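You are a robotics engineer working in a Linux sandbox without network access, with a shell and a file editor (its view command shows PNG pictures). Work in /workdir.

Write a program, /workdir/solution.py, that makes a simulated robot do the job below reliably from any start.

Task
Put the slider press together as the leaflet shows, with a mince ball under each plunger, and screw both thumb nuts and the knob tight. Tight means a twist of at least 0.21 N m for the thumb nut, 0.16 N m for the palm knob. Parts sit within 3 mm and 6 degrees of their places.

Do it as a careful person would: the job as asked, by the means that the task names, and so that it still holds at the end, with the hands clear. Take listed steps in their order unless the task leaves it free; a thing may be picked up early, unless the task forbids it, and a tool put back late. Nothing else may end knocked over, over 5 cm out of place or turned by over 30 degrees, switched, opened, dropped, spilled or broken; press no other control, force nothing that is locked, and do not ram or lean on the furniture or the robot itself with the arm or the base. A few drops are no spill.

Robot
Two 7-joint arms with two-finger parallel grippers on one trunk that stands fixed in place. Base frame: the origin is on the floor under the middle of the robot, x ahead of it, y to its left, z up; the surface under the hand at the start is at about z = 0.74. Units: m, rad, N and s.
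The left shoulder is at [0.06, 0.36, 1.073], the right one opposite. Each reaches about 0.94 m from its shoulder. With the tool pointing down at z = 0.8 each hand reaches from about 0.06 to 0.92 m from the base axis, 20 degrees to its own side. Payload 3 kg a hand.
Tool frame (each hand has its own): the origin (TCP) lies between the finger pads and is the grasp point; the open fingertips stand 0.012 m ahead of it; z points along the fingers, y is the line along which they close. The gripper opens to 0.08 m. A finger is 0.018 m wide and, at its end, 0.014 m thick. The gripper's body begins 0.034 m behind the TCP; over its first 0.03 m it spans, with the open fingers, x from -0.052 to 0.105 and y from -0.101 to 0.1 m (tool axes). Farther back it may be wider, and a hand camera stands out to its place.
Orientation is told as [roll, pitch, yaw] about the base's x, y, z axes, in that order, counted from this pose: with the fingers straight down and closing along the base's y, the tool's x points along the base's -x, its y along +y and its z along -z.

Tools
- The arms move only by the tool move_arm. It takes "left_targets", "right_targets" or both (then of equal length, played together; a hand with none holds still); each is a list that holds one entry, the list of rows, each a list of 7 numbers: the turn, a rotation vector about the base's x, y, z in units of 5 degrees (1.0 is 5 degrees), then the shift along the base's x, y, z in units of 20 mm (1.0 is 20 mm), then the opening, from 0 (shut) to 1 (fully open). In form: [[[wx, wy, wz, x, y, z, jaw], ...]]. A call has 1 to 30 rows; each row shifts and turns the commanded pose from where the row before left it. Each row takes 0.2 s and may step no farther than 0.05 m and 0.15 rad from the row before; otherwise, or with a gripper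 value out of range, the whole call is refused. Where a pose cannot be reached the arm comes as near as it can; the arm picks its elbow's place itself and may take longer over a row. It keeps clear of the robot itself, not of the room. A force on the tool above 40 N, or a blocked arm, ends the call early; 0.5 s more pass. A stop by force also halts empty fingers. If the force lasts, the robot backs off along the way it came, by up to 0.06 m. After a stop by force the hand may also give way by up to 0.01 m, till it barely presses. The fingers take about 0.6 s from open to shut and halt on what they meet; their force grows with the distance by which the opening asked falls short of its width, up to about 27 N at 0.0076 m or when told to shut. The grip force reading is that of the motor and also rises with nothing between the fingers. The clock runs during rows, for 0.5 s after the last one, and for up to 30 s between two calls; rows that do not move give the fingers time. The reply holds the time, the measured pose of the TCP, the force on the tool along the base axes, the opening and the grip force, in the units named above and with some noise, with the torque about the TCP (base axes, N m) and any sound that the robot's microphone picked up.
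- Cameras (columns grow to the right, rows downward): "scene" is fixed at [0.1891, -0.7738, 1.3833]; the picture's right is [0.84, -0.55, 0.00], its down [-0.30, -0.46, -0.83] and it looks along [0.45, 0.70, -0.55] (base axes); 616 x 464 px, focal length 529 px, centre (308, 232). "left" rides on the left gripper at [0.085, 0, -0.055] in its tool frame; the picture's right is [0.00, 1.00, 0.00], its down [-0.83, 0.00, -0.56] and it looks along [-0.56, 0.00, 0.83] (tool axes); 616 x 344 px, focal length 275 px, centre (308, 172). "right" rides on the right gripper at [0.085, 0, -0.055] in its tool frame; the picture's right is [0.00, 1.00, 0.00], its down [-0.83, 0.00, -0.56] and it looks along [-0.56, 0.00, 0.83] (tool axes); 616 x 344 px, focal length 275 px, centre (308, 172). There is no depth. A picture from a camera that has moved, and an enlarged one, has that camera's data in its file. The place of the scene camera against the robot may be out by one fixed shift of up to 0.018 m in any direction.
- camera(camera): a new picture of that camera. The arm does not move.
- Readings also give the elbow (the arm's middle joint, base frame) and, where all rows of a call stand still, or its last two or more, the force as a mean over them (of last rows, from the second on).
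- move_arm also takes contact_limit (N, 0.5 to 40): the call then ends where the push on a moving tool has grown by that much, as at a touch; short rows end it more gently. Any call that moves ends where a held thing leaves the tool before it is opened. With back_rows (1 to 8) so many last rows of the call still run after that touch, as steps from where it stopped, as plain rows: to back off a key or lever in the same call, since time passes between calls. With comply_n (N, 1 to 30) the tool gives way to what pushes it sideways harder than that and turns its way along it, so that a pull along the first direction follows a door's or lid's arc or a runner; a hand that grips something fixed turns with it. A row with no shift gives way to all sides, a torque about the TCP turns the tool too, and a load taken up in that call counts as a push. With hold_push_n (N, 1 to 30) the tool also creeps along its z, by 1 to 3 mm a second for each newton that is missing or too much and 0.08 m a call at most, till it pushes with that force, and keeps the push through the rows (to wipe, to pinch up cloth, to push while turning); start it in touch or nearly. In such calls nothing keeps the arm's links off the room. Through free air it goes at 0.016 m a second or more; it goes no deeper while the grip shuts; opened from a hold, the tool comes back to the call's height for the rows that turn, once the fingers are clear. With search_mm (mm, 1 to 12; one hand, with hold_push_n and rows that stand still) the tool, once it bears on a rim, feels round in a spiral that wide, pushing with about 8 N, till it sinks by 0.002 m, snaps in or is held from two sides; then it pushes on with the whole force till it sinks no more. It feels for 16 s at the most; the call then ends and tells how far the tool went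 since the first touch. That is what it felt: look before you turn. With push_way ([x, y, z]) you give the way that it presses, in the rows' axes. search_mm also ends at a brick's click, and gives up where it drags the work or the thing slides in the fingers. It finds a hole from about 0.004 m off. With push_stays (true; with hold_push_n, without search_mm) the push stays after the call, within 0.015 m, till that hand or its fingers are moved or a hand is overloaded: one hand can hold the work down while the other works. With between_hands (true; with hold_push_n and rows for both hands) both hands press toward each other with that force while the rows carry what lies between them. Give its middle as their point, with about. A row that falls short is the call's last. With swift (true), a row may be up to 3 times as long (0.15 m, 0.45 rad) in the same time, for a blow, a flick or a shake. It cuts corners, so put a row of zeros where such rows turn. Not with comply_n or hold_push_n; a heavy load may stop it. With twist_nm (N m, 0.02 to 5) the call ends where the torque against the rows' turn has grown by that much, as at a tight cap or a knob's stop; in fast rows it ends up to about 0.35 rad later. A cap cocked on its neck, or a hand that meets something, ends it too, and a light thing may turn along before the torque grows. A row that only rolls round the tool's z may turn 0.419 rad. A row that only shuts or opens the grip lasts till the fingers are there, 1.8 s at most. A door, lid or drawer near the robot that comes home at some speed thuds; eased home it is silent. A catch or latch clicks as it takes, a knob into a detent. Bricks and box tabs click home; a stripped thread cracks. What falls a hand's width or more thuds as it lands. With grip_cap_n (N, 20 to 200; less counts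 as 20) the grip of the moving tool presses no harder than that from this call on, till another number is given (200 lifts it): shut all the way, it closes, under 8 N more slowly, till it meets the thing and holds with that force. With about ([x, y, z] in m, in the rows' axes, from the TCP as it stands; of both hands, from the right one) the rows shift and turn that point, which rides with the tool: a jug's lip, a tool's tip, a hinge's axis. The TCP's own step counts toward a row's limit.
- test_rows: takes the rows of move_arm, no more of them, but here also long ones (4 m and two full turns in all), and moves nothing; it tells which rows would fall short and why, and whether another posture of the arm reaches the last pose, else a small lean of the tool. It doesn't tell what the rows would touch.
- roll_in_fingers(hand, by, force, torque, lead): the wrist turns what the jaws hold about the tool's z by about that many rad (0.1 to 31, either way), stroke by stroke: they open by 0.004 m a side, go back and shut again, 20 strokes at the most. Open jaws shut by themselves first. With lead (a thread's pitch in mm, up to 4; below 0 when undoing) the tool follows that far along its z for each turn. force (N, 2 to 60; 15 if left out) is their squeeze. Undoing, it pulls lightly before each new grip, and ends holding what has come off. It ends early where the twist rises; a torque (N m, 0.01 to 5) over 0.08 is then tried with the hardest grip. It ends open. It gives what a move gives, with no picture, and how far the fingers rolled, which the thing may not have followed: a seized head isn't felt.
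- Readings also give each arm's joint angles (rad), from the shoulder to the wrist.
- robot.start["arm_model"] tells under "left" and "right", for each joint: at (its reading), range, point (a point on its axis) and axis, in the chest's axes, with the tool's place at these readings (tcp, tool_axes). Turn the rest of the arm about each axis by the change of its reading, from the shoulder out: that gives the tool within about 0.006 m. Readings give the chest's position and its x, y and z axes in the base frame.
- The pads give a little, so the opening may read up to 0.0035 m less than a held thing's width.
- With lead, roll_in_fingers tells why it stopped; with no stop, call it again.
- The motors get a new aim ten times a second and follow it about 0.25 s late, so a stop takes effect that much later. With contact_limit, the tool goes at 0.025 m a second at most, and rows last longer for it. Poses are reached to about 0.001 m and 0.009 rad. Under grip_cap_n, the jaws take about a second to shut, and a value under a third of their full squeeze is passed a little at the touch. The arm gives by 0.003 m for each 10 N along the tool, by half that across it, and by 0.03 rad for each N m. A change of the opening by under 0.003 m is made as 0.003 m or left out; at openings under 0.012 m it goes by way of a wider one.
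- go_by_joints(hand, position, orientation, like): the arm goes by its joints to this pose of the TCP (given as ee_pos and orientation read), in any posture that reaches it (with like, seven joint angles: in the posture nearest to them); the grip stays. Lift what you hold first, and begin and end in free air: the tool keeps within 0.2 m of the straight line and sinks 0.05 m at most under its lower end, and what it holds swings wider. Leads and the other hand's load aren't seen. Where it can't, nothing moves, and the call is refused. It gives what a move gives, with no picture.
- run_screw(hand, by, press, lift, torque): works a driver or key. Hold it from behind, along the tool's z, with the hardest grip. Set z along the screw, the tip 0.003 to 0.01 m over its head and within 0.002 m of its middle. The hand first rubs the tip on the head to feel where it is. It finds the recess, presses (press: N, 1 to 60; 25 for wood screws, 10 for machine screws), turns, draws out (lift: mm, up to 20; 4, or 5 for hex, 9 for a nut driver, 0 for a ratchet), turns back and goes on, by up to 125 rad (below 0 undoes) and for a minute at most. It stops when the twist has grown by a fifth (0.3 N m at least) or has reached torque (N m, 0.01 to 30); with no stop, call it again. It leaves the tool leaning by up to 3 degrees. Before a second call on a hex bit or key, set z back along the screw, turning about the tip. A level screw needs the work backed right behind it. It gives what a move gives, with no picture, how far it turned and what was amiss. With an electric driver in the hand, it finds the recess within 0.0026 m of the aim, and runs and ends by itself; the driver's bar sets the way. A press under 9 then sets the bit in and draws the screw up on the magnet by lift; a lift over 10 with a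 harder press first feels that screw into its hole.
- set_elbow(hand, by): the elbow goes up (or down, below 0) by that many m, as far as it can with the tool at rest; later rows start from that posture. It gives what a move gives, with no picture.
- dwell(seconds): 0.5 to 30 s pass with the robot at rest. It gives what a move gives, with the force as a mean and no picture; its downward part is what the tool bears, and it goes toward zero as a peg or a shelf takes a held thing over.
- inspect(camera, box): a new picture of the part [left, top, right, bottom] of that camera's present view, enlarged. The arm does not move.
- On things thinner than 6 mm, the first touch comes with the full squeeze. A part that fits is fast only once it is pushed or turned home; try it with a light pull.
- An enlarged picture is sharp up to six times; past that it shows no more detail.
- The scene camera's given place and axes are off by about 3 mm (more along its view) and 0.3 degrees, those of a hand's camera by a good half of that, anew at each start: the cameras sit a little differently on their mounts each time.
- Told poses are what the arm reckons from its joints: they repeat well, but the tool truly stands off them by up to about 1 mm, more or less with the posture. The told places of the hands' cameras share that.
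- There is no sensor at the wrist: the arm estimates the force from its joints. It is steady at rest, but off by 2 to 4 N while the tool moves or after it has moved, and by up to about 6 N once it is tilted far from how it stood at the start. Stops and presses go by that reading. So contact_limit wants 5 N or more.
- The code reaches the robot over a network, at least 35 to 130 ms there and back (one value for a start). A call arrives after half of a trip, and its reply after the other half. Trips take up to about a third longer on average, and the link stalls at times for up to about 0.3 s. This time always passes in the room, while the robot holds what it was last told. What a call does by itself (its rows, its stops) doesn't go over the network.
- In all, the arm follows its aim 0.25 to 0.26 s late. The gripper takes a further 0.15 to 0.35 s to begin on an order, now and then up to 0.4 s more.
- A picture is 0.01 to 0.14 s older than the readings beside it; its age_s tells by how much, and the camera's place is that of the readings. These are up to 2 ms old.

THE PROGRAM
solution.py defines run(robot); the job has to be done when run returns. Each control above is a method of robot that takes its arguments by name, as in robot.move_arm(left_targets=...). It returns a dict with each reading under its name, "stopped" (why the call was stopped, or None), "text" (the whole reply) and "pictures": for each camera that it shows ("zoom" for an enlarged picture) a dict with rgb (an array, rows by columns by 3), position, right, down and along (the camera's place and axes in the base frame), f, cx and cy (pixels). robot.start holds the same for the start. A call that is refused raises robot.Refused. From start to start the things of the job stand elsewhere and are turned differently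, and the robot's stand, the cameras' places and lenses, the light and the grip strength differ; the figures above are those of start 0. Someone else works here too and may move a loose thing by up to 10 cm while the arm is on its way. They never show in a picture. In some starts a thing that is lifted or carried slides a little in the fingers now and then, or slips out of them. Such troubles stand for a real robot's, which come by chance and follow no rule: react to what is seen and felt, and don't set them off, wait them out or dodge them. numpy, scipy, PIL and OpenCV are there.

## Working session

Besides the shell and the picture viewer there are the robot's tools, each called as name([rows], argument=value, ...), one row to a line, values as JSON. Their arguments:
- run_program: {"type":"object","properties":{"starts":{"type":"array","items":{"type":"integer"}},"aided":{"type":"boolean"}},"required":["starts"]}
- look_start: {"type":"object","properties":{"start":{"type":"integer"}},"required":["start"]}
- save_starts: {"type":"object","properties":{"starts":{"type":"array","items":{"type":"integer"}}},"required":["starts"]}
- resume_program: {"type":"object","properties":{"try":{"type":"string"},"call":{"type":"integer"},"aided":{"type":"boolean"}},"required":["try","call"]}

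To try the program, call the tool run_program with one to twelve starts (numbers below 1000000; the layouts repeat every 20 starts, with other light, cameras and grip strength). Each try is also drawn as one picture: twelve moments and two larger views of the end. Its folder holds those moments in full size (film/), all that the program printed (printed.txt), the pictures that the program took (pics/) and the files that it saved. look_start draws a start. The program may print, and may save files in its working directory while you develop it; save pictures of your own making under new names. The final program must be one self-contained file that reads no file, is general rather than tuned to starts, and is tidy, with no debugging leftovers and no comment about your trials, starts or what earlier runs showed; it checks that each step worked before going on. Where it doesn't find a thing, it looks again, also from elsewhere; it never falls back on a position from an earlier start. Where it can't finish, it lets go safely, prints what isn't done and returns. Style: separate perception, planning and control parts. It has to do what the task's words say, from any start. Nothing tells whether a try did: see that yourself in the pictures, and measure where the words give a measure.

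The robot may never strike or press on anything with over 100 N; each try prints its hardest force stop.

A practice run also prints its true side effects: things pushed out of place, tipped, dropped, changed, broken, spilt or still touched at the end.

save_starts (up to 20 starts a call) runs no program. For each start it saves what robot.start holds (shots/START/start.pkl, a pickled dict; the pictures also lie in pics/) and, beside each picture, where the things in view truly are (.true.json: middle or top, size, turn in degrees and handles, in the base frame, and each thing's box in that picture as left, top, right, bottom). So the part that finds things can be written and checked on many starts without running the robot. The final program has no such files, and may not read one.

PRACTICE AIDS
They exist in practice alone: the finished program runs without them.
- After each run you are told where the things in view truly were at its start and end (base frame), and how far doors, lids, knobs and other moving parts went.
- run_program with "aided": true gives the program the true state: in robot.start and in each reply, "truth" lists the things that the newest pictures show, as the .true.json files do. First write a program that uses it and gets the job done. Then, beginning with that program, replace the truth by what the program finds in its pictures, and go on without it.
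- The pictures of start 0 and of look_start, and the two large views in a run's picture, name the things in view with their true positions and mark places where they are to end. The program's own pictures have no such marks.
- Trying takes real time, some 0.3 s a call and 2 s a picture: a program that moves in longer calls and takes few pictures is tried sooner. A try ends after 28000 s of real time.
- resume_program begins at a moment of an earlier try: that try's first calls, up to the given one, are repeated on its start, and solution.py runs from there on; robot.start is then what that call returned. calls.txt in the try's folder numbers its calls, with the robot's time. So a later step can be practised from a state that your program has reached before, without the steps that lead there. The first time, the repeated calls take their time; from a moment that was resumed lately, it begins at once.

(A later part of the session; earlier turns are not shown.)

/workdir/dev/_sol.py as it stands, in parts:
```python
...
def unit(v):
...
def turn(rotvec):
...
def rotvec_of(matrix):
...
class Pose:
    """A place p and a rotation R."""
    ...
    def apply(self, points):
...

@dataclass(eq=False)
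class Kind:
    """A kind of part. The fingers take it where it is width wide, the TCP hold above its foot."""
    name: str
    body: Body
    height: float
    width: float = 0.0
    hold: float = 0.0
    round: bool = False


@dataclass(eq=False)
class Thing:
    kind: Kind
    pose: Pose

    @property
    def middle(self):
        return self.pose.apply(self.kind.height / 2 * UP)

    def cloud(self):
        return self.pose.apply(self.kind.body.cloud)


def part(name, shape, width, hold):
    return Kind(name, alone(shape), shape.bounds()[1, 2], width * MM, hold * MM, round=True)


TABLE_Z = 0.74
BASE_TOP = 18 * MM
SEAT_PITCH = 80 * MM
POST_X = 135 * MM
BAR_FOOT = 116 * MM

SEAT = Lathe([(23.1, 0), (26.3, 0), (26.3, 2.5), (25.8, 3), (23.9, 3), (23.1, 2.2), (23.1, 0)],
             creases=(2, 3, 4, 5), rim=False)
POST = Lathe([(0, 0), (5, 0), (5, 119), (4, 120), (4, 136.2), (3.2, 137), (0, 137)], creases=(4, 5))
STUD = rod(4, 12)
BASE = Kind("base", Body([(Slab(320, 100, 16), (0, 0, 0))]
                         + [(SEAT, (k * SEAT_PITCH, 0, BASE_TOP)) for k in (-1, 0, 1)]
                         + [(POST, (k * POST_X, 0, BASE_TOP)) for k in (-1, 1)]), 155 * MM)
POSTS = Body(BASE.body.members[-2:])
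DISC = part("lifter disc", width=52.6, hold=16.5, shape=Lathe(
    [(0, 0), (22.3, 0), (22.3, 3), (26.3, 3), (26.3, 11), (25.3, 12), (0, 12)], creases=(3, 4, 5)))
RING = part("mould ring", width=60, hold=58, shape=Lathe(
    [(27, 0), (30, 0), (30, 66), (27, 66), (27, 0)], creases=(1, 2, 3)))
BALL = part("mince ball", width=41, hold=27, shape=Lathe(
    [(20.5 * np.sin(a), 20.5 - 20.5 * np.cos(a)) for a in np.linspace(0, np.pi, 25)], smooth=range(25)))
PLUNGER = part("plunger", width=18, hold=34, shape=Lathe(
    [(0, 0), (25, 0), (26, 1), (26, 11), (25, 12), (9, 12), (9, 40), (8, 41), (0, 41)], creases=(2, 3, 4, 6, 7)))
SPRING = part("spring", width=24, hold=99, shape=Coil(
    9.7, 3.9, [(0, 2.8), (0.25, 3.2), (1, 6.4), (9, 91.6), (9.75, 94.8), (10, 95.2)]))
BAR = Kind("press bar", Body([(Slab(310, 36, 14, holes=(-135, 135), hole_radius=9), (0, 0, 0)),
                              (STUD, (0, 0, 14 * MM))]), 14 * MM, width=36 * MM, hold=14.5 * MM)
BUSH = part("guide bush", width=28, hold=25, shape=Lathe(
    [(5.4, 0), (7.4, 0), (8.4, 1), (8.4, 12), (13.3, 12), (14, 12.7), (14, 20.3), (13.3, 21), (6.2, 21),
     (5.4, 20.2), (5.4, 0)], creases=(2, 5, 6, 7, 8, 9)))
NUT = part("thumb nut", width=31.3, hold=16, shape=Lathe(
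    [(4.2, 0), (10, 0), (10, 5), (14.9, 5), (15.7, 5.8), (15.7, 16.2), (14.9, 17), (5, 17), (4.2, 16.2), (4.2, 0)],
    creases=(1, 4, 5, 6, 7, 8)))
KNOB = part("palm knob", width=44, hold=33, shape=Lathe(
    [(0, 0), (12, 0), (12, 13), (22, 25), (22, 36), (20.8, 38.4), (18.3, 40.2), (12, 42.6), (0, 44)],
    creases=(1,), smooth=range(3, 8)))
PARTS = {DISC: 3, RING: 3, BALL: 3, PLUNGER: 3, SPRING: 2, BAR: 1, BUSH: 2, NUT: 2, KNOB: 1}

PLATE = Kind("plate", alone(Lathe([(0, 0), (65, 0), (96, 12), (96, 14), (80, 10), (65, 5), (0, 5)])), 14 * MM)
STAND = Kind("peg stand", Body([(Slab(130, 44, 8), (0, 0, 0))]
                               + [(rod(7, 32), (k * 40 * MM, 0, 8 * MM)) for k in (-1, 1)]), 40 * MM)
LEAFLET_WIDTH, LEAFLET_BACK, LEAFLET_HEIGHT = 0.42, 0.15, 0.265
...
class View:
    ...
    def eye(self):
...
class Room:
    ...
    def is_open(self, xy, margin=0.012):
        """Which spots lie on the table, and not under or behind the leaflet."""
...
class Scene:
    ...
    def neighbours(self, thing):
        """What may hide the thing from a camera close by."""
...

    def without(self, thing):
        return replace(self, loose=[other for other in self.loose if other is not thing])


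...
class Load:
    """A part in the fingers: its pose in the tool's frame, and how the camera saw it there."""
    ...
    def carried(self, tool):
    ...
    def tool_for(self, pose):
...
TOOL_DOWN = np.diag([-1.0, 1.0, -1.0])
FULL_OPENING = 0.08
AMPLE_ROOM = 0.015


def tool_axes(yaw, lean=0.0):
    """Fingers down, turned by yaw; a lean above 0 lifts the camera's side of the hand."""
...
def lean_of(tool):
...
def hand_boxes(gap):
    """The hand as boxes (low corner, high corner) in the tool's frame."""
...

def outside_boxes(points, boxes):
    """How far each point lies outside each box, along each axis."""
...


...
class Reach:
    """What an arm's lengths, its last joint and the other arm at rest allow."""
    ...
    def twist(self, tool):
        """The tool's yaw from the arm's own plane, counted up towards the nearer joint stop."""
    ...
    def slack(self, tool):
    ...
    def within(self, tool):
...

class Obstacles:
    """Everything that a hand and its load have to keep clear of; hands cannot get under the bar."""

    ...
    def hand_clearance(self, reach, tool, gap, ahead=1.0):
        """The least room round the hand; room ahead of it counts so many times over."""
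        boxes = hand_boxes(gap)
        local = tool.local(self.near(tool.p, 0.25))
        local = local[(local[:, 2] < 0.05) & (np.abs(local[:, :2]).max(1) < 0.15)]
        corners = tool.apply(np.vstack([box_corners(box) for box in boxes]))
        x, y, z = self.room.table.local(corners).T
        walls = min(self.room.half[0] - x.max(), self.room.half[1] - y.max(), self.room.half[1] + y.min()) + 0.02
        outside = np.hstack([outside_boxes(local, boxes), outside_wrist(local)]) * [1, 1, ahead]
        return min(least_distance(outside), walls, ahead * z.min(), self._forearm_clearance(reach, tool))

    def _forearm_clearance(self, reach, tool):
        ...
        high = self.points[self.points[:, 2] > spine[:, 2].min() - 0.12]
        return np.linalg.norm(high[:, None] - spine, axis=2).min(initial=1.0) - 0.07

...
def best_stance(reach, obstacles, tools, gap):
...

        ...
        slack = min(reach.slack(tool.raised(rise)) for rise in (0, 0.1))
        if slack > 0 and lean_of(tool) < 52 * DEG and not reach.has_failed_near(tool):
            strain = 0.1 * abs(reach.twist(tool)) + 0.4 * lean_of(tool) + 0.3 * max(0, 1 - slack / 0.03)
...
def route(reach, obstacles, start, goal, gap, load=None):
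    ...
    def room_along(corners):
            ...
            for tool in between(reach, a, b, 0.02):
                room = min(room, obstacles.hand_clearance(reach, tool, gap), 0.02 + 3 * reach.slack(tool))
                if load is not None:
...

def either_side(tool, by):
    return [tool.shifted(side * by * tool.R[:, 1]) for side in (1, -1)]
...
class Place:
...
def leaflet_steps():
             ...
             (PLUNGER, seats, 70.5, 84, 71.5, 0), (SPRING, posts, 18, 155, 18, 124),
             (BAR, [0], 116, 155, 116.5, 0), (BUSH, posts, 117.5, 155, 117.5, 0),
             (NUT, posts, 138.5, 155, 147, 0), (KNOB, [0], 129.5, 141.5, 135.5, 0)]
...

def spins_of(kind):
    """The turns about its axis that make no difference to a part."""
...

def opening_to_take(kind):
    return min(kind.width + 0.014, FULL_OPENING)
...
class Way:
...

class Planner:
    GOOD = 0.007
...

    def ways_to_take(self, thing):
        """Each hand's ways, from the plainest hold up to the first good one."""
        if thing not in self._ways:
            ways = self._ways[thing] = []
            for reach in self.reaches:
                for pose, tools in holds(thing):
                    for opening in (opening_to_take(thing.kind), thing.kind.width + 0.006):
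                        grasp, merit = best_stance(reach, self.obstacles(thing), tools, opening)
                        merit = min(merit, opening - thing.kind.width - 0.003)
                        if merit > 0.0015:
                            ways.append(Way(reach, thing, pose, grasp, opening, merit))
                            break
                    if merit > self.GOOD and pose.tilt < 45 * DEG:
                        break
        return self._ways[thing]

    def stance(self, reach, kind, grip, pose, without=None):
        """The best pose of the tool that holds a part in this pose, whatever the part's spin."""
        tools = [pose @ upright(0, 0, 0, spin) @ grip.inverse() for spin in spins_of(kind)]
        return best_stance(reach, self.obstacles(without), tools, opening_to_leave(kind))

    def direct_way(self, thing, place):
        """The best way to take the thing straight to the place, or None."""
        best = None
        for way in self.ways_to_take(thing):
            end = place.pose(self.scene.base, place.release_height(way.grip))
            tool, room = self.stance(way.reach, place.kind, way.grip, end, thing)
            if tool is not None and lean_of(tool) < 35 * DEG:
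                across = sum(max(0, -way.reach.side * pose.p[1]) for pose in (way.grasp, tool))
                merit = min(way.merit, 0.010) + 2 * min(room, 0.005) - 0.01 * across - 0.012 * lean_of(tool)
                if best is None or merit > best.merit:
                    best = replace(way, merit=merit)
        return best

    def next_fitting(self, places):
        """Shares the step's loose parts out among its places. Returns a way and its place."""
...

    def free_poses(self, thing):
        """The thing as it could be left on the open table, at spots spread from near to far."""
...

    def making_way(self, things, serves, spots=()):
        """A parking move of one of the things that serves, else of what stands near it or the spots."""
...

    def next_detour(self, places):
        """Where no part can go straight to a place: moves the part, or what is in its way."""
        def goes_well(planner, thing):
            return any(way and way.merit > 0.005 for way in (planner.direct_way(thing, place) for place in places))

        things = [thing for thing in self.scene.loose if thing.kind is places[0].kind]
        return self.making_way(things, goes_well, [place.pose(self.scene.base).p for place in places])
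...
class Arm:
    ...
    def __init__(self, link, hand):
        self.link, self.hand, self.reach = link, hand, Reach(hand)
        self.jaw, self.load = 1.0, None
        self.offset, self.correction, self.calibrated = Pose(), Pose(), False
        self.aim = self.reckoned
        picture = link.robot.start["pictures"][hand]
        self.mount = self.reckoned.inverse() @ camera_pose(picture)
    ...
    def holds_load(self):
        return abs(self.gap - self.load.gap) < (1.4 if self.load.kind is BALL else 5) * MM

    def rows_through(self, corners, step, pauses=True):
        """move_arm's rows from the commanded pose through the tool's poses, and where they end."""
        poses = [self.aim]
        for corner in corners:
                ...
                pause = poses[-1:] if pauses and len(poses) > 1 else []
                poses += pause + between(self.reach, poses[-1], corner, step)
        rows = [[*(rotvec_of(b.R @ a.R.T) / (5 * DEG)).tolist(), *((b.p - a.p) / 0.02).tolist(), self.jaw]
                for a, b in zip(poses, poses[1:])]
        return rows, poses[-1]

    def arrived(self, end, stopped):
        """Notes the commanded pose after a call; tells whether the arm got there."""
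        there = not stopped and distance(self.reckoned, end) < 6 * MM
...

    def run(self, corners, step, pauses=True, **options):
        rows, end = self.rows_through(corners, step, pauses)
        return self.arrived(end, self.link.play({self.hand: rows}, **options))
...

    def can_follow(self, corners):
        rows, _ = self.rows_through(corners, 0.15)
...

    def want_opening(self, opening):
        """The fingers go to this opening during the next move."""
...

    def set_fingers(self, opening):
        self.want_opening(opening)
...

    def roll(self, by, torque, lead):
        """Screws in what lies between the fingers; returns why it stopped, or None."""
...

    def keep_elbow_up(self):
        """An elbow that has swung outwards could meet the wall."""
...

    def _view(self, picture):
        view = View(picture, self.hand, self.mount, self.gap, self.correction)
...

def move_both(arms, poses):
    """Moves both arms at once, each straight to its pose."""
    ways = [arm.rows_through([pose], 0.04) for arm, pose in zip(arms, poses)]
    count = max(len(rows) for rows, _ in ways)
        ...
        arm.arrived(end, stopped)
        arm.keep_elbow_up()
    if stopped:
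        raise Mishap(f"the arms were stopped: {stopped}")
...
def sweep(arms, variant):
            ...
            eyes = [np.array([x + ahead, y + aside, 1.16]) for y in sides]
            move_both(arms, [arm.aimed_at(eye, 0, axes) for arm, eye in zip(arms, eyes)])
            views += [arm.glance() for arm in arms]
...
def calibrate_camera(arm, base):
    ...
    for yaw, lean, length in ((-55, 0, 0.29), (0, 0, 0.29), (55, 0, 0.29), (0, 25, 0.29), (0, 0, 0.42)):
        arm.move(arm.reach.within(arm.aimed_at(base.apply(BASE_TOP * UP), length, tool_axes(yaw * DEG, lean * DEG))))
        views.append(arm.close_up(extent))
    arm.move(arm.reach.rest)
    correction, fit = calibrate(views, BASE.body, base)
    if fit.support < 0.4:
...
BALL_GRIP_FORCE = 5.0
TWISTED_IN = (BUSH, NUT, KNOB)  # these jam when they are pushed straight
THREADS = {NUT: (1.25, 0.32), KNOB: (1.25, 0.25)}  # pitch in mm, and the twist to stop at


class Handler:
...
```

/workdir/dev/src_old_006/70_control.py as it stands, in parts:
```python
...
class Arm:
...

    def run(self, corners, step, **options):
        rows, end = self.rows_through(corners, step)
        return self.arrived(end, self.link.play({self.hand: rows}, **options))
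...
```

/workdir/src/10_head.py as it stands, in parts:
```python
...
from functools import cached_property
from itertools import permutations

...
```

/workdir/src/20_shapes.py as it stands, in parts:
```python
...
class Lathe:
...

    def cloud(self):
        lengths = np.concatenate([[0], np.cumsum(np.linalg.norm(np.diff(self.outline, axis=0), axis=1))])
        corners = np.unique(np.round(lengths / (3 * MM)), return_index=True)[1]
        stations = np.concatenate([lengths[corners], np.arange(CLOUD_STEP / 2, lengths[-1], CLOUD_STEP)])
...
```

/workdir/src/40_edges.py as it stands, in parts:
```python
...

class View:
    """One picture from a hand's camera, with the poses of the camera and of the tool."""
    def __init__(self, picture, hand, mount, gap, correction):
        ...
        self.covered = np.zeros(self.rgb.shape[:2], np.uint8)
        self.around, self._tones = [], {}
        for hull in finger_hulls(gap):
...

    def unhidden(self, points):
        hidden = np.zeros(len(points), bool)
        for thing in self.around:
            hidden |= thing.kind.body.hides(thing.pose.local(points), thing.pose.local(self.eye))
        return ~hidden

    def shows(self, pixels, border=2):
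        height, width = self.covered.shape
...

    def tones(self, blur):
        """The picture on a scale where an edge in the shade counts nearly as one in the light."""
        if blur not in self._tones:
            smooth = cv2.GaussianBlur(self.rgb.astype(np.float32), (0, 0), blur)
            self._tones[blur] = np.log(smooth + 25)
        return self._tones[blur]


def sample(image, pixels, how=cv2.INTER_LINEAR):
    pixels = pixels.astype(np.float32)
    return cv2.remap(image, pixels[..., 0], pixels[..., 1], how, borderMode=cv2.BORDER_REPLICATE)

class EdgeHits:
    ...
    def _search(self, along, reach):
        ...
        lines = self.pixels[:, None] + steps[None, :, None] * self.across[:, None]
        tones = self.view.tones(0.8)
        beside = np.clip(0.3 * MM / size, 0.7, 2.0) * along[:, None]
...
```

```bash
cd /workdir/dev; cat > ik2.py <<'E'
from lib import *
import time
log,model=pickle.load(open('/workdir/runs/023_start17/ik.pkl','rb'))
np.set_printoptions(precision=2,suppress=True,linewidth=200)
class Linkage:
    def __init__(self, model, chest):
        self.at, self.limits = np.array(model["at"]), np.array(model["range"]).T
        self.points, self.axes = chest.apply(model["point"]), unit(model["axis"]) @ chest.R.T
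        self.tool = chest @ Pose(model["tcp"], Rotation.from_matrix(np.transpose(model["tool_axes"])).as_matrix())
    def at_angles(self, q):
        motion, points, axes = Pose(), [], []
        for point, axis, R in zip(self.points, self.axes, turn((q - self.at)[:, None] * self.axes)):
            points.append(motion.apply(point)); axes.append(motion.R @ axis)
            motion = motion @ Pose(point - R @ point, R)
        tool = motion @ self.tool
        return tool, np.array(points), np.hstack([np.cross(axes, tool.p - points), axes]).T
    def follow(self, q, goal, n=2):
        for _ in range(n):
            tool, _, J = self.at_angles(q)
            e = np.concatenate([goal.p - tool.p, rotvec_of(goal.R @ tool.R.T)])
            q = np.clip(q + J.T @ np.linalg.solve(J @ J.T + 1e-4 * np.eye(6), e), *self.limits)
        return q
K=Linkage(model['left'],Pose([0,0,1.073])); r=Reach('left')
q=log[0][3]; prev=Pose(*log[0][1:3]); t=time.time()
for i,(tag,p,R,qq,e) in enumerate(log):
    for g in between(r,prev,Pose(p,R),0.036): q=K.follow(q,g)
    prev=Pose(p,R)
    if i+1==len(log) or log[i+1][0]!=tag:
        print(tag,'dq',q-qq,'delb',(K.at_angles(q)[1][3]-e)*1000,'fk',(K.at_angles(qq)[0].p-p)*1000); q=qq
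print(time.time()-t)
E
python3 ik2.py
```

```text
0 dq [-0.  0. -0. -0. -0. -0. -0.] delb [-0.06  0.35  0.25] fk [-0.45 -0.48 -0.2 ]
a dq [-0.01  0.    0.01  0.   -0.01  0.    0.  ] delb [0.95 1.52 0.13] fk [ 0.67  0.12 -0.1 ]
b dq [-0.01 -0.    0.02 -0.    0.01  0.   -0.01] delb [-0.58 -1.65  0.42] fk [-0.03  0.26 -0.22]
a2 dq [-0.01  0.    0.    0.   -0.   -0.    0.  ] delb [-0.14  1.   -0.13] fk [-0.49 -0.75  0.22]
b2 dq [-0.01  0.    0.01 -0.    0.01  0.   -0.01] delb [ 0.22 -2.58  0.17] fk [-0.22 -0.21  0.03]
dwell dq [ 0. -0.  0.  0. -0.  0. -0.] delb [-0.26  0.21  0.5 ] fk [ 0.1   0.19 -0.08]
still dq [ 0. -0.  0.  0. -0.  0. -0.] delb [-0.26  0.21  0.5 ] fk [ 0.1   0.19 -0.08]
spin dq [-0.  0.  0. -0.  0. -0. -0.] delb [ 0.04 -0.16  0.05] fk [-0.23 -0.28 -0.07]
spin2 dq [-0.  0.  0. -0.  0. -0. -0.] delb [-0.1   0.24 -0.45] fk [-0.58  0.26 -0.34]
spin3 dq [-0.  0.  0. -0.  0.  0. -0.] delb [-0.23 -0.27  0.27] fk [-0.07 -0.31  0.1 ]
up dq [ 0. -0.  0.  0. -0. -0.  0.] delb [-0.56 -0.16  0.2 ] fk [0.07 0.25 0.1 ]
c dq [ 0.33  0.1  -0.42  0.   -0.39 -0.11  0.28] delb [50.27 77.7  29.9 ] fk [-0.13 -0.57  0.06]
d dq [-0.06  0.01  0.06 -0.   -0.03  0.    0.02] delb [ 0.11  5.84 -0.88] fk [-0.16 -0.1  -0.63]
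e dq [ 0.01 -0.01 -0.02  0.    0.01 -0.   -0.01] delb [-0.74 -2.5   0.61] fk [-0.14 -0.6   0.04]
f dq [-0.02  0.01  0.02 -0.   -0.01  0.01  0.  ] delb [ 0.99  2.25 -0.92] fk [ 0.09 -0.11  0.47]
g dq [-0.  0.  0.  0. -0.  0.  0.] delb [0.22 0.37 0.27] fk [0.21 0.21 0.84]
h dq [ 0.02 -0.01 -0.02  0.    0.02 -0.   -0.01] delb [-2.39 -2.77  0.41] fk [ 0.48  0.36 -0.21]
i dq [-0.05 -0.01  0.04 -0.    0.03  0.01 -0.03] delb [  2.64 -10.01  -1.88] fk [-0.   -0.15  0.11]
0.11681985855102539
```

```bash
cd /workdir/dev; cat ed.py; cat resume.py mkr.py r.py 2>/dev/null | head -80
```

```text
def sub(path, old, new, n=1):
    path='/workdir/'+path; s=open(path).read(); assert s.count(old)>=1, (path, old); open(path,'w').write(s.replace(old,new,n))
def cut(path, start, end, new=''):
    path='/workdir/'+path; s=open(path).read(); a=s.index(start); b=s.index(end,a) if end else len(s); open(path,'w').write(s[:a]+new+s[b:])
C='src/70_control.py'; H='src/80_handling.py'; M='src/58_measuring.py'; P='src/60_planning.py'; CH='src/62_choosing.py'; J='src/90_job.py'; F='src/55_finding.py'; L='src/75_looking.py'; K='src/30_parts.py'

# ---- dev: resume harness; DONE = number of places filled, BASE0 = (x, y, yaw deg) ----
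_job_init = Job.__init__
def _resume_init(self, robot):
    st = robot.dwell(seconds=0.5); pics = {h: robot.camera(camera=h)['pictures'][h] for h in HANDS}
    class R:
        start = {**st, 'pictures': pics, 'arm_model': pickle.load(open('/workdir/shots/0/start.pkl', 'rb'))['arm_model'] if False else ARM_MODEL}
        Refused = robot.Refused
        def __getattr__(s, n): return getattr(robot, n)
    _job_init(self, R())
    self.done += [p for s in self.steps for p in s][:DONE]
    for arm in self.arms:
        arm.correction, arm.calibrated = arm.mount.inverse() @ Pose(*CAMS[arm.hand]), True
        arm.want_opening(arm.gap); arm.move(arm.tool.at_height(max(arm.tool.p[2], 0.98)))
    global survey
    _s0 = survey
    def survey(arms, room, done, variant, known_base=None): return _s0(arms, room, done, variant, known_base or upright(*BASE0[:2], TABLE_Z, BASE0[2] * DEG))
Job.__init__ = _resume_init
ARM_MODEL = {'left': {'at': [0.11292, -0.18675, 0.09058, 2.4288, 0.02164, 0.89919, 0.18937], 'range': [[-2.86234, 2.86234], [-1.72788, 1.72788], [-2.86234, 2.86234], [0.10472, 3.03687], [-2.86234, 2.86234], [-0.57596, 3.12414], [-3.64774, 2.07694]], 'point': [[0.06, 0.36, 0.0], [0.06, 0.36, 0.0], [0.0017, 0.3666, 0.3105], [0.0811, 0.3501, 0.3258], [0.4264, 0.2824, 0.1513], [0.4264, 0.2824, 0.1513], [0.5128, 0.2659, 0.0443]], 'axis': [[0.0, 0.0, -1.0], [0.1127, 0.9936, 0.0], [0.1845, -0.0209, -0.9826], [0.2005, 0.9795, 0.0168], [-0.7688, 0.1467, 0.6225], [0.1873, 0.9823, -0.0002], [0.0004, 0.0001, 1.0]], 'slides': [False, False, False, False, False, False, False], 'tcp': [0.5128, 0.2659, -0.0557], 'tool_axes': [[-1.0, -0.001, 0.0004], [-0.001, 1.0, -0.0001], [-0.0004, -0.0001, -1.0]]}, 'right': {'at': [0.19652, 0.0857, 0.09285, 2.01324, -0.00908, 1.04336, 0.29374], 'range':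 [[-2.86234, 2.86234], [-1.72788, 1.72788], [-2.86234, 2.86234], [0.10472, 3.03687], [-2.86234, 2.86234], [-0.57596, 3.12414], [-3.64774, 2.07694]], 'point': [[0.06, -0.36, 0.0], [0.06, -0.36, 0.0], [0.0865, -0.3547, 0.3148], [0.1653, -0.3312, 0.3078], [0.5228, -0.2239, 0.1857], [0.5228, -0.2239, 0.1857], [0.607, -0.1984, 0.0787]], 'axis': [[0.0, 0.0, 1.0], [-0.1953, 0.9807, 0.0], [0.0839, 0.0167, 0.9963], [-0.2851, 0.9585, 0.0079], [0.827, 0.2501, -0.5036], [-0.2895, 0.9572, 0.0], [-0.0003, -0.0001, -1.0]], 'slides': [False, False, False, False, False, False, False], 'tcp': [0.607, -0.1984, -0.0213], 'tool_axes': [[-1.0, 0.0001, 0.0003], [0.0001, 1.0, -0.0001], [-0.0003, -0.0001, -1.0]]}}
# python3 dev/mkr.py RUN:START DONE  -> dev/r.py for the resume harness
from fits import *
D=loadfits(sys.argv[1]); out={}
for v in D['views']+[v for s in D['surveys'] for v in s['views']]:
    out.setdefault(v['hand'],(Pose(*v['tool']),Pose(*v['cam'])))
b=D['surveys'][0]['base']
open('/workdir/dev/r.py','w').write(f"DONE, BASE0 = {sys.argv[2]}, ({b[0][0]}, {b[0][1]}, {Pose(*b).yaw/DEG})\nCAMS = "+repr({h:((t.inverse()@c).p.tolist(),(t.inverse()@c).R.tolist()) for h,(t,c) in out.items()})+"\n")
DONE, BASE0 = 15, (0.5822965576005233, -0.08906003197377885, -89.57573023791748)
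CAMS = {'left': ([0.0840208935655567, 0.000365487089250216, -0.05390245957984896], [[-0.0030327546847606413, -0.8282637584638677, -0.5603302140830262], [0.9999912825877024, -0.0009037353215730507, -0.004076519479898368], [0.002870043139660254, -0.5603376925370774, 0.8282592789547245]]), 'right': ([0.08548415474904886, 0.0003034697934626851, -0.05431116014328863], [[0.0018694806088560287, -0.8267884107589297, -0.5625099366917675], [0.9999980876409964, 0.0012226480511499977, 0.001526383337616677], [-0.0005742443760681019, -0.5625117145148769, 0.8267891153594911]])}
```

```bash
cd /workdir/dev; cp -r ../src ../dev/src_ctx2; cat > p1.py <<'E'
from ed import *
S='src/20_shapes.py'; ED='src/40_edges.py'; SV='src/50_survey.py'
# ---- shapes: centre of mass, rest tilts
sub(S,'''    def cloud(self):
        lengths = np.concatenate''','''    def mass_heights(self):
        """How high the centre of mass lies over a floor, for each whole degree of tilt."""
        rows, columns = np.nonzero(self.section)
        centre = (np.average(rows, weights=columns) - 4) * self.CELL
        tilts = np.arange(181)[:, None] * DEG
        return np.max(self.outline[:, 0] * np.sin(tilts) + (centre - self.outline[:, 1]) * np.cos(tilts), 1)

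    def cloud(self):
        lengths = np.concatenate''')
sub(S,'''    def cloud(self):
        return self.envelope.cloud()
''','''    def mass_heights(self):
        return self.envelope.mass_heights()

    def cloud(self):
        return self.envelope.cloud()
''')
cut(K,'@dataclass(eq=False)\nclass Kind','TABLE_Z = 0.74','''@dataclass(eq=False)
class Kind:
    """A kind of part, and the material that it shows.

    While it stands, the fingers take it where it is width wide, the TCP hold above its foot.
    Otherwise they take it where it is widest, waist above its foot.
    """
    name: str
    body: Body
    height: float
    colour: str
    width: float = 0.0
    hold: float = 0.0
    waist: float = 0.0
    round: bool = False
    reversible: bool = False

    @cached_property
    def girth(self):
        return 2 * self.body.cloud[:, 1].max()

    @cached_property
    def rests(self):
        """For each whole degree of tilt: the tilt in which the part comes to rest from there."""
        heights = self.body.members[0][0].mass_heights()
        tilts = np.arange(181)
        for _ in range(180):
            near = np.clip(tilts[:, None] + [0, -1, 1], 0, 180)
            tilts = near[np.arange(181), heights[near].argmin(1)]
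        return tilts

    def laid(self, xy, tilt, yaw, floor):
        """The pose in which the part touches the floor, its middle over the spot."""
        pose = Pose([*xy, 0], turn(yaw * UP) @ turn([0, tilt, 0])) @ Pose(-self.height / 2 * UP)
        return pose.raised(floor - min(pose.apply(self.body.cloud)[:, 2].min(), pose.p[2]))

    def reversed(self, pose):
        return pose @ Pose(self.height * UP, turn([np.pi, 0, 0]))


@dataclass(eq=False)
class Thing:
    kind: Kind
    pose: Pose

    @property
    def middle(self):
        return self.pose.apply(self.kind.height / 2 * UP)

    @property
    def stands(self):
        return self.pose.tilt < 20 * DEG or not self.kind.round

    def cloud(self):
        return self.pose.apply(self.kind.body.cloud)


def part(name, colour, shape, width, hold, waist, reversible=False):
    return Kind(name, alone(shape), shape.bounds()[1, 2], colour, width * MM, hold * MM, waist * MM, True, reversible)


''')
sub(K,'for k in (-1, 1)]), 155 * MM)','for k in (-1, 1)]), 155 * MM, "black")')
sub(K,'part("lifter disc", width=52.6, hold=16.5,','part("lifter disc", "white", width=52.6, hold=16.5, waist=9,')
sub(K,'part("mould ring", width=60, hold=58,','part("mould ring", "steel", width=60, hold=58, waist=56, reversible=True,')
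sub(K,'part("mince ball", width=41, hold=27,','part("mince ball", "warm", width=41, hold=27, waist=20.5,')
sub(K,'part("plunger", width=18, hold=34,','part("plunger", "purple", width=18, hold=34, waist=8,')
sub(K,'part("spring", width=24, hold=99,','part("spring", "steel", width=24, hold=99, waist=86, reversible=True,')
sub(K,'14 * MM, width=36 * MM','14 * MM, "steel", width=36 * MM')
sub(K,'part("guide bush", width=28, hold=25,','part("guide bush", "brass", width=28, hold=25.5, waist=17,')
sub(K,'part("thumb nut", width=31.3, hold=16,','part("thumb nut", "black", width=31.3, hold=16, waist=13,')
sub(K,'part("palm knob", width=44, hold=33,','part("palm knob", "warm", width=44, hold=33, waist=30.5,')
sub(K,'(65, 5), (0, 5)])), 14 * MM)','(65, 5), (0, 5)])),\n             14 * MM, "white")')
sub(K,'for k in (-1, 1)]), 40 * MM)','for k in (-1, 1)]), 40 * MM, "warm")')
sub(K,'creases=(3, 4, 5)))\nRING','creases=(1, 3, 4, 5)))\nRING')
sub(K,'creases=(2, 3, 4, 6, 7)','creases=(1, 2, 3, 4, 6, 7)')
sub(K,'creases=(2, 5, 6, 7, 8, 9)','creases=(0, 1, 2, 4, 5, 6, 7, 8, 9)')
sub(K,'creases=(1, 4, 5, 6, 7, 8)','creases=(0, 1, 3, 4, 5, 6, 7, 8)')
# ---- memory
sub(ED,'self.around, self._tones = [], {}','self.around = []')
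cut(ED,'    def tones(self, blur):','\n\ndef sample','''    def tones(self, blur):
        """The picture on a scale where an edge in the shade counts nearly as one in the light."""
        return np.log(cv2.GaussianBlur(self.rgb.astype(np.float32), (0, 0), blur) + 25)

    @cached_property
    def edge_tones(self):
        return self.tones(0.8)
''')
sub(ED,'tones = self.view.tones(0.8)','tones = self.view.edge_tones')
# ---- planning
sub(P,'AMPLE_ROOM = 0.015\n','AMPLE_ROOM = 0.015\nMOST_LEAN = 62 * DEG\n')
sub(P,'lean_of(tool) < 52 * DEG','lean_of(tool) < MOST_LEAN')
sub(P,'0.02 + 3 * reach.slack(tool))','0.012 + 3 * reach.slack(tool))')
sub(P,'''def outside_boxes''','''def hand_corners(gap):
    return np.vstack([box_corners(box) for box in hand_boxes(gap)])


def outside_boxes''')
sub(P,'''        boxes = hand_boxes(gap)
        local = tool''','''        local = tool''')
sub(P,'''        corners = tool.apply(np.vstack([box_corners(box) for box in boxes]))
        x, y, z = self.room.table.local(corners).T
''','''        x, y, z = self.room.table.local(tool.apply(hand_corners(gap))).T
''')
sub(P,'outside_boxes(local, boxes), outside_wrist','outside_boxes(local, hand_boxes(gap)), outside_wrist')
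sub(P,'''        return np.linalg.norm(high[:, None] - spine, axis=2).min(initial=1.0) - 0.07''','''        wall = self.room.half[1] - self.room.table.local(wrist)[1]
        return np.linalg.norm(high[:, None] - spine, axis=2).min(initial=wall) - 0.07''')
sub(P,'class Obstacles:','''class Linkage:
    """An arm's joints. To follow the tool it turns them as little as it can, so its elbow wanders."""

    def __init__(self, model, chest):
        self.zero, self.limits = np.array(model["at"]), np.transpose(model["range"])
        self.points, self.axes = chest.apply(model["point"]), unit(model["axis"]) @ chest.R.T
        self.tool = chest @ Pose(model["tcp"], Rotation.from_matrix(np.transpose(model["tool_axes"])).as_matrix())

    def stand(self, angles):
        """The tool's pose, the joints' places, and how each joint moves the tool."""
        motion, points, axes = Pose(), [], []
        for point, axis, R in zip(self.points, self.axes, turn((angles - self.zero)[:, None] * self.axes)):
            points.append(motion.apply(point))
            axes.append(motion.R @ axis)
            motion = motion @ Pose(point - R @ point, R)
        tool = motion @ self.tool
        return tool, np.array(points), np.hstack([np.cross(axes, tool.p - points), axes]).T

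    def follow(self, angles, goal):
        for _ in range(2):
            tool, _, slopes = self.stand(angles)
            miss = np.concatenate([goal.p - tool.p, rotvec_of(goal.R @ tool.R.T)])
            angles = angles + slopes.T @ np.linalg.solve(slopes @ slopes.T + 1e-4 * np.eye(6), miss)
        return angles

    def room(self, angles):
        """Below 0 where the elbow swings out, where it could meet the wall, or the arm gets twisted."""
        shoulder, elbow, wrist = self.stand(angles)[1][[0, 3, 4]]
        outwards = np.sign(shoulder[1]) * (np.array([elbow, wrist]) - shoulder)[:, 1]
        aside = abs((elbow - shoulder) @ unit(np.cross(UP, wrist - shoulder)))
        play = min(1.15 - abs(angles[2]), np.min(np.minimum(angles - self.limits[0], self.limits[1] - angles)[::2]) - 0.1)
        return min(max(0.06, outwards[1]) - outwards[0], 0.1 - aside, 0.1 * play, 0.03)

    def room_along(self, angles, poses):
        return min(self.room(angles := self.follow(angles, pose)) for pose in poses)

    def swing_for(self, angles, poses):
        """Postures to go through with the tool at rest, so that the elbow then keeps its place."""
        best, best_room = [], self.room_along(angles, poses)
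        tool, _, slopes = self.stand(angles)
        free = np.linalg.svd(slopes)[2][-1]
        for way in (free, -free) if best_room < 0 else ():
            postures = [angles]
            while len(postures) < 12 and self.room(postures[-1]) >= min(0, self.room(angles)):
                free = np.linalg.svd(self.stand(postures[-1])[2])[2][-1]
                way = free * np.sign(free @ way)
                postures.append(self.follow(postures[-1] + 0.25 * way, tool))
                room = self.room_along(postures[-1], poses)
                if room > best_room + 0.003:
                    best, best_room = postures[1:], room
        return best


class Obstacles:''')
sub(P,'''        return min(self.room(angles := self.follow(angles, pose)) for pose in poses)''','''        return min(map(self.room, list(accumulate(poses, self.follow, initial=angles))[1:]))''')
sub('src/10_head.py','import permutations','import accumulate, permutations')
sub(P,'''def either_side''','''def aimed_at(mount, point, length, axes):
    """The tool's pose with these axes at which its camera looks at the point from that far."""
    return Pose(point - axes @ (mount.p + length * mount.axis), axes)


def viewpoints(scene, reach, mount, thing):
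    """Up to three poses of the tool from which its camera sees the thing from different sides.

    Returns them in the order of the wrist's turn, and how good they are.
    """
    obstacles, options, chosen, total = Obstacles(scene), [], [], 0.0
    points = thing.cloud()[::max(1, len(thing.kind.body.cloud) // 40)]
    least = max(0.19, 1.1 * np.ptp(thing.kind.body.cloud, axis=0).max())
    for yaw, lean in product(np.arange(-180, 180, 30) * DEG, (0, 22 * DEG)):
        for length in least + np.array([0, 0.05, 0.1]):
            tool = aimed_at(mount, thing.middle, length, tool_axes(yaw, lean))
            if (reach.slack(tool) > 0.005 and not reach.has_failed_near(tool)
                    and obstacles.hand_clearance(reach, tool, FULL_OPENING) > 0.015):
                seen = 1 - np.mean(hidden_by(scene.neighbours(thing), points, tool.apply(mount.p)))
                options.append((2 * seen - 3 * length - 0.1 * abs(reach.twist(tool)), tool))
                break

    def merit(option):
        sight = (option[1] @ mount).axis
        return option[0] + min([np.linalg.norm(sight - (other @ mount).axis) for other in chosen] + [0.7])

    while options and len(chosen) < 3:
        best = options.pop(int(np.argmax([merit(option) for option in options])))
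        total += merit(best)
        chosen.append(best[1])
    return sorted(chosen, key=reach.twist), total


def either_side''')
sub('src/10_head.py','accumulate, permutations','accumulate, permutations, product')
cut(ED,'    def unhidden','    def shows','''    def unhidden(self, points):
        return ~hidden_by(self.around, points, self.eye)

''')
sub(ED,'class View:','''def hidden_by(things, points, eye):
    hidden = np.zeros(len(points), bool)
    for thing in things:
        hidden |= thing.kind.body.hides(thing.pose.local(points), thing.pose.local(eye))
    return hidden


class View:''')
E
python3 p1.py; cat > t1.py <<'E'
from lib import *
for k in PARTS:
    if k.round and k is not BALL:
        r=k.rests; print(k.name,'girth%.1f'%(k.girth/MM),[(int(v),int(np.flatnonzero(r==v)[0]),int(np.flatnonzero(r==v)[-1])) for v in np.unique(r)])
E
python3 t1.py
```

```text
lifter disc girth52.5 [(0, 0, 82), (90, 83, 100), (180, 101, 180)]
mould ring girth59.6 [(0, 0, 42), (90, 43, 137), (180, 138, 180)]
plunger girth51.9 [(0, 0, 69), (90, 70, 90), (120, 91, 165), (180, 166, 180)]
spring girth22.2 [(0, 0, 13), (90, 14, 167), (180, 168, 180)]
guide bush girth28.0 [(0, 0, 27), (65, 28, 84), (90, 85, 114), (180, 115, 180)]
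thumb nut girth30.6 [(0, 0, 75), (90, 76, 111), (180, 112, 180)]
palm knob girth43.8 [(0, 0, 24), (68, 25, 87), (90, 88, 114), (116, 115, 121), (174, 122, 180)]
```

```bash
cd /workdir/dev; cat > p2.py <<'E'
from ed import *
sub(K,'return 2 * self.body.cloud[:, 1].max()','return 2 * self.body.cloud[:, 0].max()')
# ---------------- choosing
sub(CH,'(BUSH, posts, 117.5, 155, 117.5, 0)','(BUSH, posts, 117.5, 155, 117.5, 143)')
cut(CH,'def opening_to_take','class Planner:','''def opening_to_take(width):
    return min(width + 0.014, FULL_OPENING)


def opening_to_leave(width):
    return width + 0.008


def holds(thing):
    """Groups of the tool's poses on a thing, the plainest first, each with the thing's pose.

    Within a group the thing sits alike in the fingers.
    """
    kind, pose = thing.kind, thing.pose
    if thing.stands:
        for lean in np.array([0, -15, 15, -30, 30, 45]) * DEG:
            point = (kind.hold + 0.004 * abs(np.sin(lean))) * UP
            yield pose, [pose @ Pose(point, tool_axes(spin, lean)) for spin in spins_of(kind)]
        return
    floor = thing.cloud()[:, 2].min()
    for end in [pose, kind.reversed(pose)][:1 + kind.reversible]:
        towards = np.arctan2(end.axis[1], end.axis[0])
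        for lean in np.array([0, 20, 35, 45, 50, 55, 60, -20, -25, -30, -35]) * DEG:
            pads = thing.middle if lean == 0 and kind.reversible else end.apply(kind.waist * UP)
            pads[2] = max(pads[2], floor + 0.0025 + 0.009 * (np.cos(lean) + abs(np.sin(lean))))
            yaws = (spins_of(kind) if end.tilt > 170 * DEG
                    else [towards, towards + np.pi][int(lean < 0):2 - int(lean > 0)])
            yield end, [Pose(pads, tool_axes(yaw, lean)) @ Pose(-0.003 * UP) for yaw in yaws]


def tools_holding(load, pose):
    """The tool's poses that hold the load in this pose, whatever its spin, the fingers level."""
    spins = spins_of(load.kind)
    if load.kind.round and pose.tilt > 1 * DEG:
        level, closing = np.cross(UP, pose.axis) @ pose.R, load.grip.R[1]
        spins = np.arctan2(level[1], level[0]) - np.arctan2(closing[1], closing[0]) + np.array([0, np.pi])
    return [load.tool_for(pose @ upright(0, 0, 0, spin)) for spin in spins]


def release_tilts(load):
    """The tilts in which the hand can leave the load to rest, each with the tilt to let go at.

    In whole degrees. The table may stop the hand from turning the part all the way; it then tips
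    over the rest of the way by itself.
    """
    kind, corners, best = load.kind, hand_corners(opening_to_leave(load.gap)), {}
    for tilt in range(0, 181 if kind.round and kind is not BALL else 1, 2):
        rest = kind.rests[tilt] if tilt else 0
        if abs(tilt - rest) >= abs(best.get(rest, rest + 40) - rest):
            continue
        tools = tools_holding(load, kind.laid((0, 0), tilt * DEG, 0, 0))[:2]
        if ((tilt == rest or np.ptp(kind.rests[max(tilt - 3, 0):tilt + 4]) == 0)
                and any(lean_of(tool) < MOST_LEAN and tool.apply(corners)[:, 2].min() > 1 * MM for tool in tools)):
            best[rest] = tilt
            if tilt == 0:
                break
    return best


@dataclass
class Spot:
    """Where on the table a part is to rest, and in which tilt (in whole degrees)."""
    xy: np.ndarray
    yaw: float
    rest: int

    def holding(self, kind, tilt=None):
        return Thing(kind, kind.laid(self.xy, (self.rest if tilt is None else tilt) * DEG, self.yaw, TABLE_Z))


@dataclass
class Way:
    """How a hand takes a thing: the thing's pose, the tool's, and how good that is."""
    reach: Reach
    thing: Thing
    pose: Pose
    grasp: Pose
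    width: float
    opening: float
    merit: float

    @cached_property
    def load(self):
        return Load(self.thing.kind, self.grasp.inverse() @ self.pose, self.width)

    @cached_property
    def releases(self):
        return release_tilts(self.load)


''')
cut(CH,'    def ways_to_take(self, thing):','    def next_fitting','''    def ways_to_take(self, thing):
        """Each hand's ways; for a thing that stands, from the plainest up to the first good one."""
        if thing not in self._ways:
            ways = self._ways[thing] = []
            width = thing.kind.width if thing.stands else thing.kind.girth
            for reach in self.reaches:
                for pose, tools in holds(thing):
                    for opening in (opening_to_take(width), width + 0.006):
                        grasp, merit = best_stance(reach, self.obstacles(thing), tools, opening)
                        merit = min(merit, opening - width - 0.003)
                        if merit > 0.0015:
                            ways.append(Way(reach, thing, pose, grasp, width, opening, merit))
                            break
                    if merit > self.GOOD and thing.stands:
                        break
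        return self._ways[thing]

    def stance(self, reach, load, pose, without=None):
        """The best pose of the tool that holds the load in this pose, and its merit."""
        return best_stance(reach, self.obstacles(without), tools_holding(load, pose), opening_to_leave(load.gap))

    def direct_way(self, thing, place):
        """The best way to take the thing straight to the place, or None."""
        best = None
        for way in self.ways_to_take(thing) if thing.stands else ():
            end = place.pose(self.scene.base, place.release_height(way.load.grip))
            tool, room = self.stance(way.reach, way.load, end, thing)
            if tool is not None and lean_of(tool) < (5 if place.kind in TWISTED_IN else 35) * DEG:
                across = sum(max(0, -way.reach.side * pose.p[1]) for pose in (way.grasp, tool))
                merit = min(way.merit, 0.010) + 2 * min(room, 0.005) - 0.01 * across - 0.012 * lean_of(tool)
                if best is None or merit > best.merit:
                    best = replace(way, merit=merit)
        return best

''')
cut(CH,'    def free_poses','    def making_way','''    def free_spots(self, thing, rest):
        """Spots on the open table for the thing in this tilt, spread from near to far."""
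        grid = np.stack(np.meshgrid(np.arange(0.27, 0.8, 0.02), np.arange(-0.55, 0.5, 0.02)), -1).reshape(-1, 2)
        obstacles, used = self.obstacles(thing), [(9, 9)]
        for xy in grid[np.argsort(np.linalg.norm(grid - thing.middle[:2], axis=1))]:
            if np.linalg.norm(xy - used, axis=1).min() < 0.05 or len(obstacles.near(xy, 0.025)):
                continue
            yaws = [0] if thing.kind.round else thing.pose.yaw / DEG + np.array([0, 30, -30, 60, -60, 90])
            for spot in (Spot(xy, yaw * DEG, rest) for yaw in (range(0, 360, 20) if rest else yaws)):
                there = spot.holding(thing.kind)
                if obstacles.load_clearance(there) > 0.018 and self.scene.room.is_open(there.cloud()[:, :2], 0.03).all():
                    used.append(xy)
                    yield spot

    def release(self, reach, load, spot, tilt, without=None):
        """The tool's pose in which to let go of the load at this tilt, to rest on the spot; or None."""
        yaws = np.arange(0, 360, 15) * DEG if tilt and not spot.rest else [spot.yaw]
        tools = [tool for yaw in yaws for tool in tools_holding(load, replace(spot, yaw=yaw).holding(load.kind, tilt).pose)]
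        tool, merit = best_stance(reach, self.obstacles(without), tools, opening_to_leave(load.gap))
        return tool if merit > 0.002 else None

    def putting_down(self, reach, load, tool, wanted=None):
        """Where the hand can leave what it holds, on the wanted spot if it can: the spot and the tool's pose."""
        tilts, thing = release_tilts(load), load.carried(tool)
        first = [wanted] if wanted and wanted.rest in tilts else []
        for spot in chain(first, *(self.free_spots(thing, rest) for rest in sorted(tilts))):
            if stance := self.release(reach, load, spot, tilts[spot.rest]):
                return spot, stance
        return None

    def parking(self, thing, serves):
        """A way to take the thing, and a spot for it that serves, as near upright as may be; or None.

        serves is asked with the planner and the thing as they would be then.
        """
        ways = sorted(self.ways_to_take(thing), key=lambda way: 0.012 * lean_of(way.grasp) - way.merit)
        releases = {release for way in ways for release in way.releases.items() if release[0] == 0 or not thing.stands}
        for rest, tilt in sorted(releases, key=lambda release: (release[0], abs(release[1] - release[0]))):
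            able = [way for way in ways if way.releases.get(rest) == tilt]
            for spot in self.free_spots(thing, rest):
                way = next((way for way in able if self.release(way.reach, way.load, spot, tilt, thing)), None)
                there = spot.holding(thing.kind)
                if way and serves(self.supposing(loose=self.scene.without(thing).loose + [there]), there):
                    return way, spot
        return None

''')
sub('src/10_head.py','accumulate, permutations','accumulate, chain, permutations')
sub(CH,'''        def goes_well(planner, thing):
            return any''','''        def goes_well(planner, thing):
            if not thing.stands:
                return planner.can_raise(thing)
            return any''')
sub(CH,'''    def next_detour(self''','''    def can_raise(self, thing):
        """Whether one move can bring a thing that lies nearer to standing."""
        return any(rest < thing.pose.tilt / DEG - 45 for way in self.ways_to_take(thing) for rest in way.releases)

    def next_clearing(self):
        """Moves what has fallen on the press off it."""
        fallen = [thing for thing in self.scene.loose if self.scene.is_on_press(thing)]
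        return self.making_way(fallen, lambda planner, thing: thing.stands or planner.can_raise(thing))

    def next_detour(self''')
sub(CH,'def spins_of','TWISTED_IN = (BUSH, NUT, KNOB)  # these jam when they are pushed straight\n\n\ndef spins_of')
sub(H,'TWISTED_IN = (BUSH, NUT, KNOB)  # these jam when they are pushed straight\n','')
sub(M,'''    def without(self''','''    def is_on_press(self, thing):
        return bool(np.all(np.abs(self.base.local(thing.cloud())[:, :2]) < [0.158, 0.048], 1).any())

    def without(self''')
# ---------------- control
sub(C,'''        self.link, self.hand, self.reach = link, hand, Reach(hand)
''','''        start = link.robot.start
        self.link, self.hand, self.reach = link, hand, Reach(hand)
        self.linkage = Linkage(start["arm_model"][hand], Pose(start["chest position"], np.transpose(start["chest axes"])))
''')
sub(C,'picture = link.robot.start["pictures"][hand]','picture = start["pictures"][hand]')
sub(C,'''        return abs(self.gap - self.load.gap) < (1.4 if self.load.kind is BALL else 5) * MM
''','''        return abs(self.gap - self.load.gap) < 5 * MM and self.reading("grasp_force") > 1.5
''')
cut(C,'    def rows_through','        poses = [self.aim]','''    def poses_through(self, corners, step, pauses=False):
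        """The commanded pose, and those that lead on from it through the tool's poses."""
''')
sub(C,'''between(self.reach, poses[-1], corner, step)
''','''between(self.reach, poses[-1], corner, step)
        return poses

    def rows_through(self, corners, step):
        """move_arm's rows through the tool's poses, and where they end."""
        poses = self.poses_through(corners, step, pauses=True)
''')
sub(C,'''    def run(self, corners, step, pauses=True, **options):
        rows, end = self.rows_through(corners, step, pauses)''','''    def run(self, corners, step, **options):
        rows, end = self.rows_through(corners, step)''')
cut(C,'    def can_follow','    def want_opening','''    def swing_elbow_for(self, corners, where=None):
        """Swings the elbow beforehand, here or in that pose, if it would stray on the way through the corners."""
        angles = np.array(self.reading("joint angles"))
        if self.linkage.room_along(angles, self.poses_through(corners, 0.04)) < 0:
            if where:
                self.move(where)
            angles, aim = np.array(self.reading("joint angles")), self.aim
            orientation = Rotation.from_matrix(aim.R @ TOOL_DOWN).as_euler("xyz")
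            for posture in self.linkage.swing_for(angles, self.poses_through(corners, 0.04)):
                self.link.call("go_by_joints", hand=self.hand, position=aim.p.tolist(),
                               orientation=orientation.tolist(), like=posture.tolist())
                self.aim = self.reckoned

    def travel(self, corners, then=(), opening=None):
        """Follows a route, if that and the poses that are to come after it are in reach."""
        self.swing_elbow_for([*corners, *then], where=corners[0])
        rows, _ = self.rows_through([*corners, *then], 0.15)
        if "every row is in reach" not in self.link.call("test_rows", **{f"{self.hand}_targets": [rows]})["text"]:
            self.reach.failed.append(corners[-1])
            raise Mishap(f"the {self.hand} arm cannot follow its way")
        if opening:
            self.want_opening(opening)
        self.move(*corners)

''')
cut(C,'    def set_fingers','    def roll(','''    def set_fingers(self, opening, rows=1, most_force=200):
        self.want_opening(opening)
        self.arrived(self.aim, self.link.play({self.hand: [[0.0] * 6 + [self.jaw]] * rows}, grip_cap_n=most_force))

    def pinch(self, width, force):
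        """Closes on something soft, a little further each time, till it is held with about this force."""
        opening = width
        while opening > width - 6 * MM:
            self.set_fingers(opening, rows=4, most_force=20)
            lack = force - self.reading("grasp_force")
            if lack < 1.5:
                return
            self.set_fingers(opening + 4 * MM, most_force=20)
            opening -= min(0.3 * lack, 1.2) * MM

''')
cut(C,'    def keep_elbow_up','    def _view')
cut(C,'\n    def aimed_at','\n\ndef move_both')
sub(C,'''    ways = [arm.rows_through([pose], 0.04) for''','''    for arm, pose in zip(arms, poses):
        arm.swing_elbow_for([pose])
    ways = [arm.rows_through([pose], 0.04) for''')
sub(C,'        arm.keep_elbow_up()\n','')
sub(L,'arm.aimed_at(eye, 0, axes)','aimed_at(arm.mount, eye, 0, axes)')
sub(L,'''        arm.move(arm.reach.within(arm.aimed_at(base.apply(BASE_TOP * UP), length, tool_axes(yaw * DEG, lean * DEG))))
''','''        pose = arm.reach.within(aimed_at(arm.mount, base.apply(BASE_TOP * UP), length, tool_axes(yaw * DEG, lean * DEG)))
        arm.swing_elbow_for([pose])
        arm.move(pose)
''')
sub(L,'    arm.move(arm.reach.rest)\n','    arm.swing_elbow_for([arm.reach.rest])\n    arm.move(arm.reach.rest)\n')
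E
python3 p2.py; python3 - <<'E'
import pickle
s=pickle.load(open('/workdir/shots/0/start.pkl','rb')); print([k for k in s if 'chest' in k or 'joint' in k])
E
```

```text
['left_joint angles', 'right_joint angles', 'chest position', 'chest axes']
```

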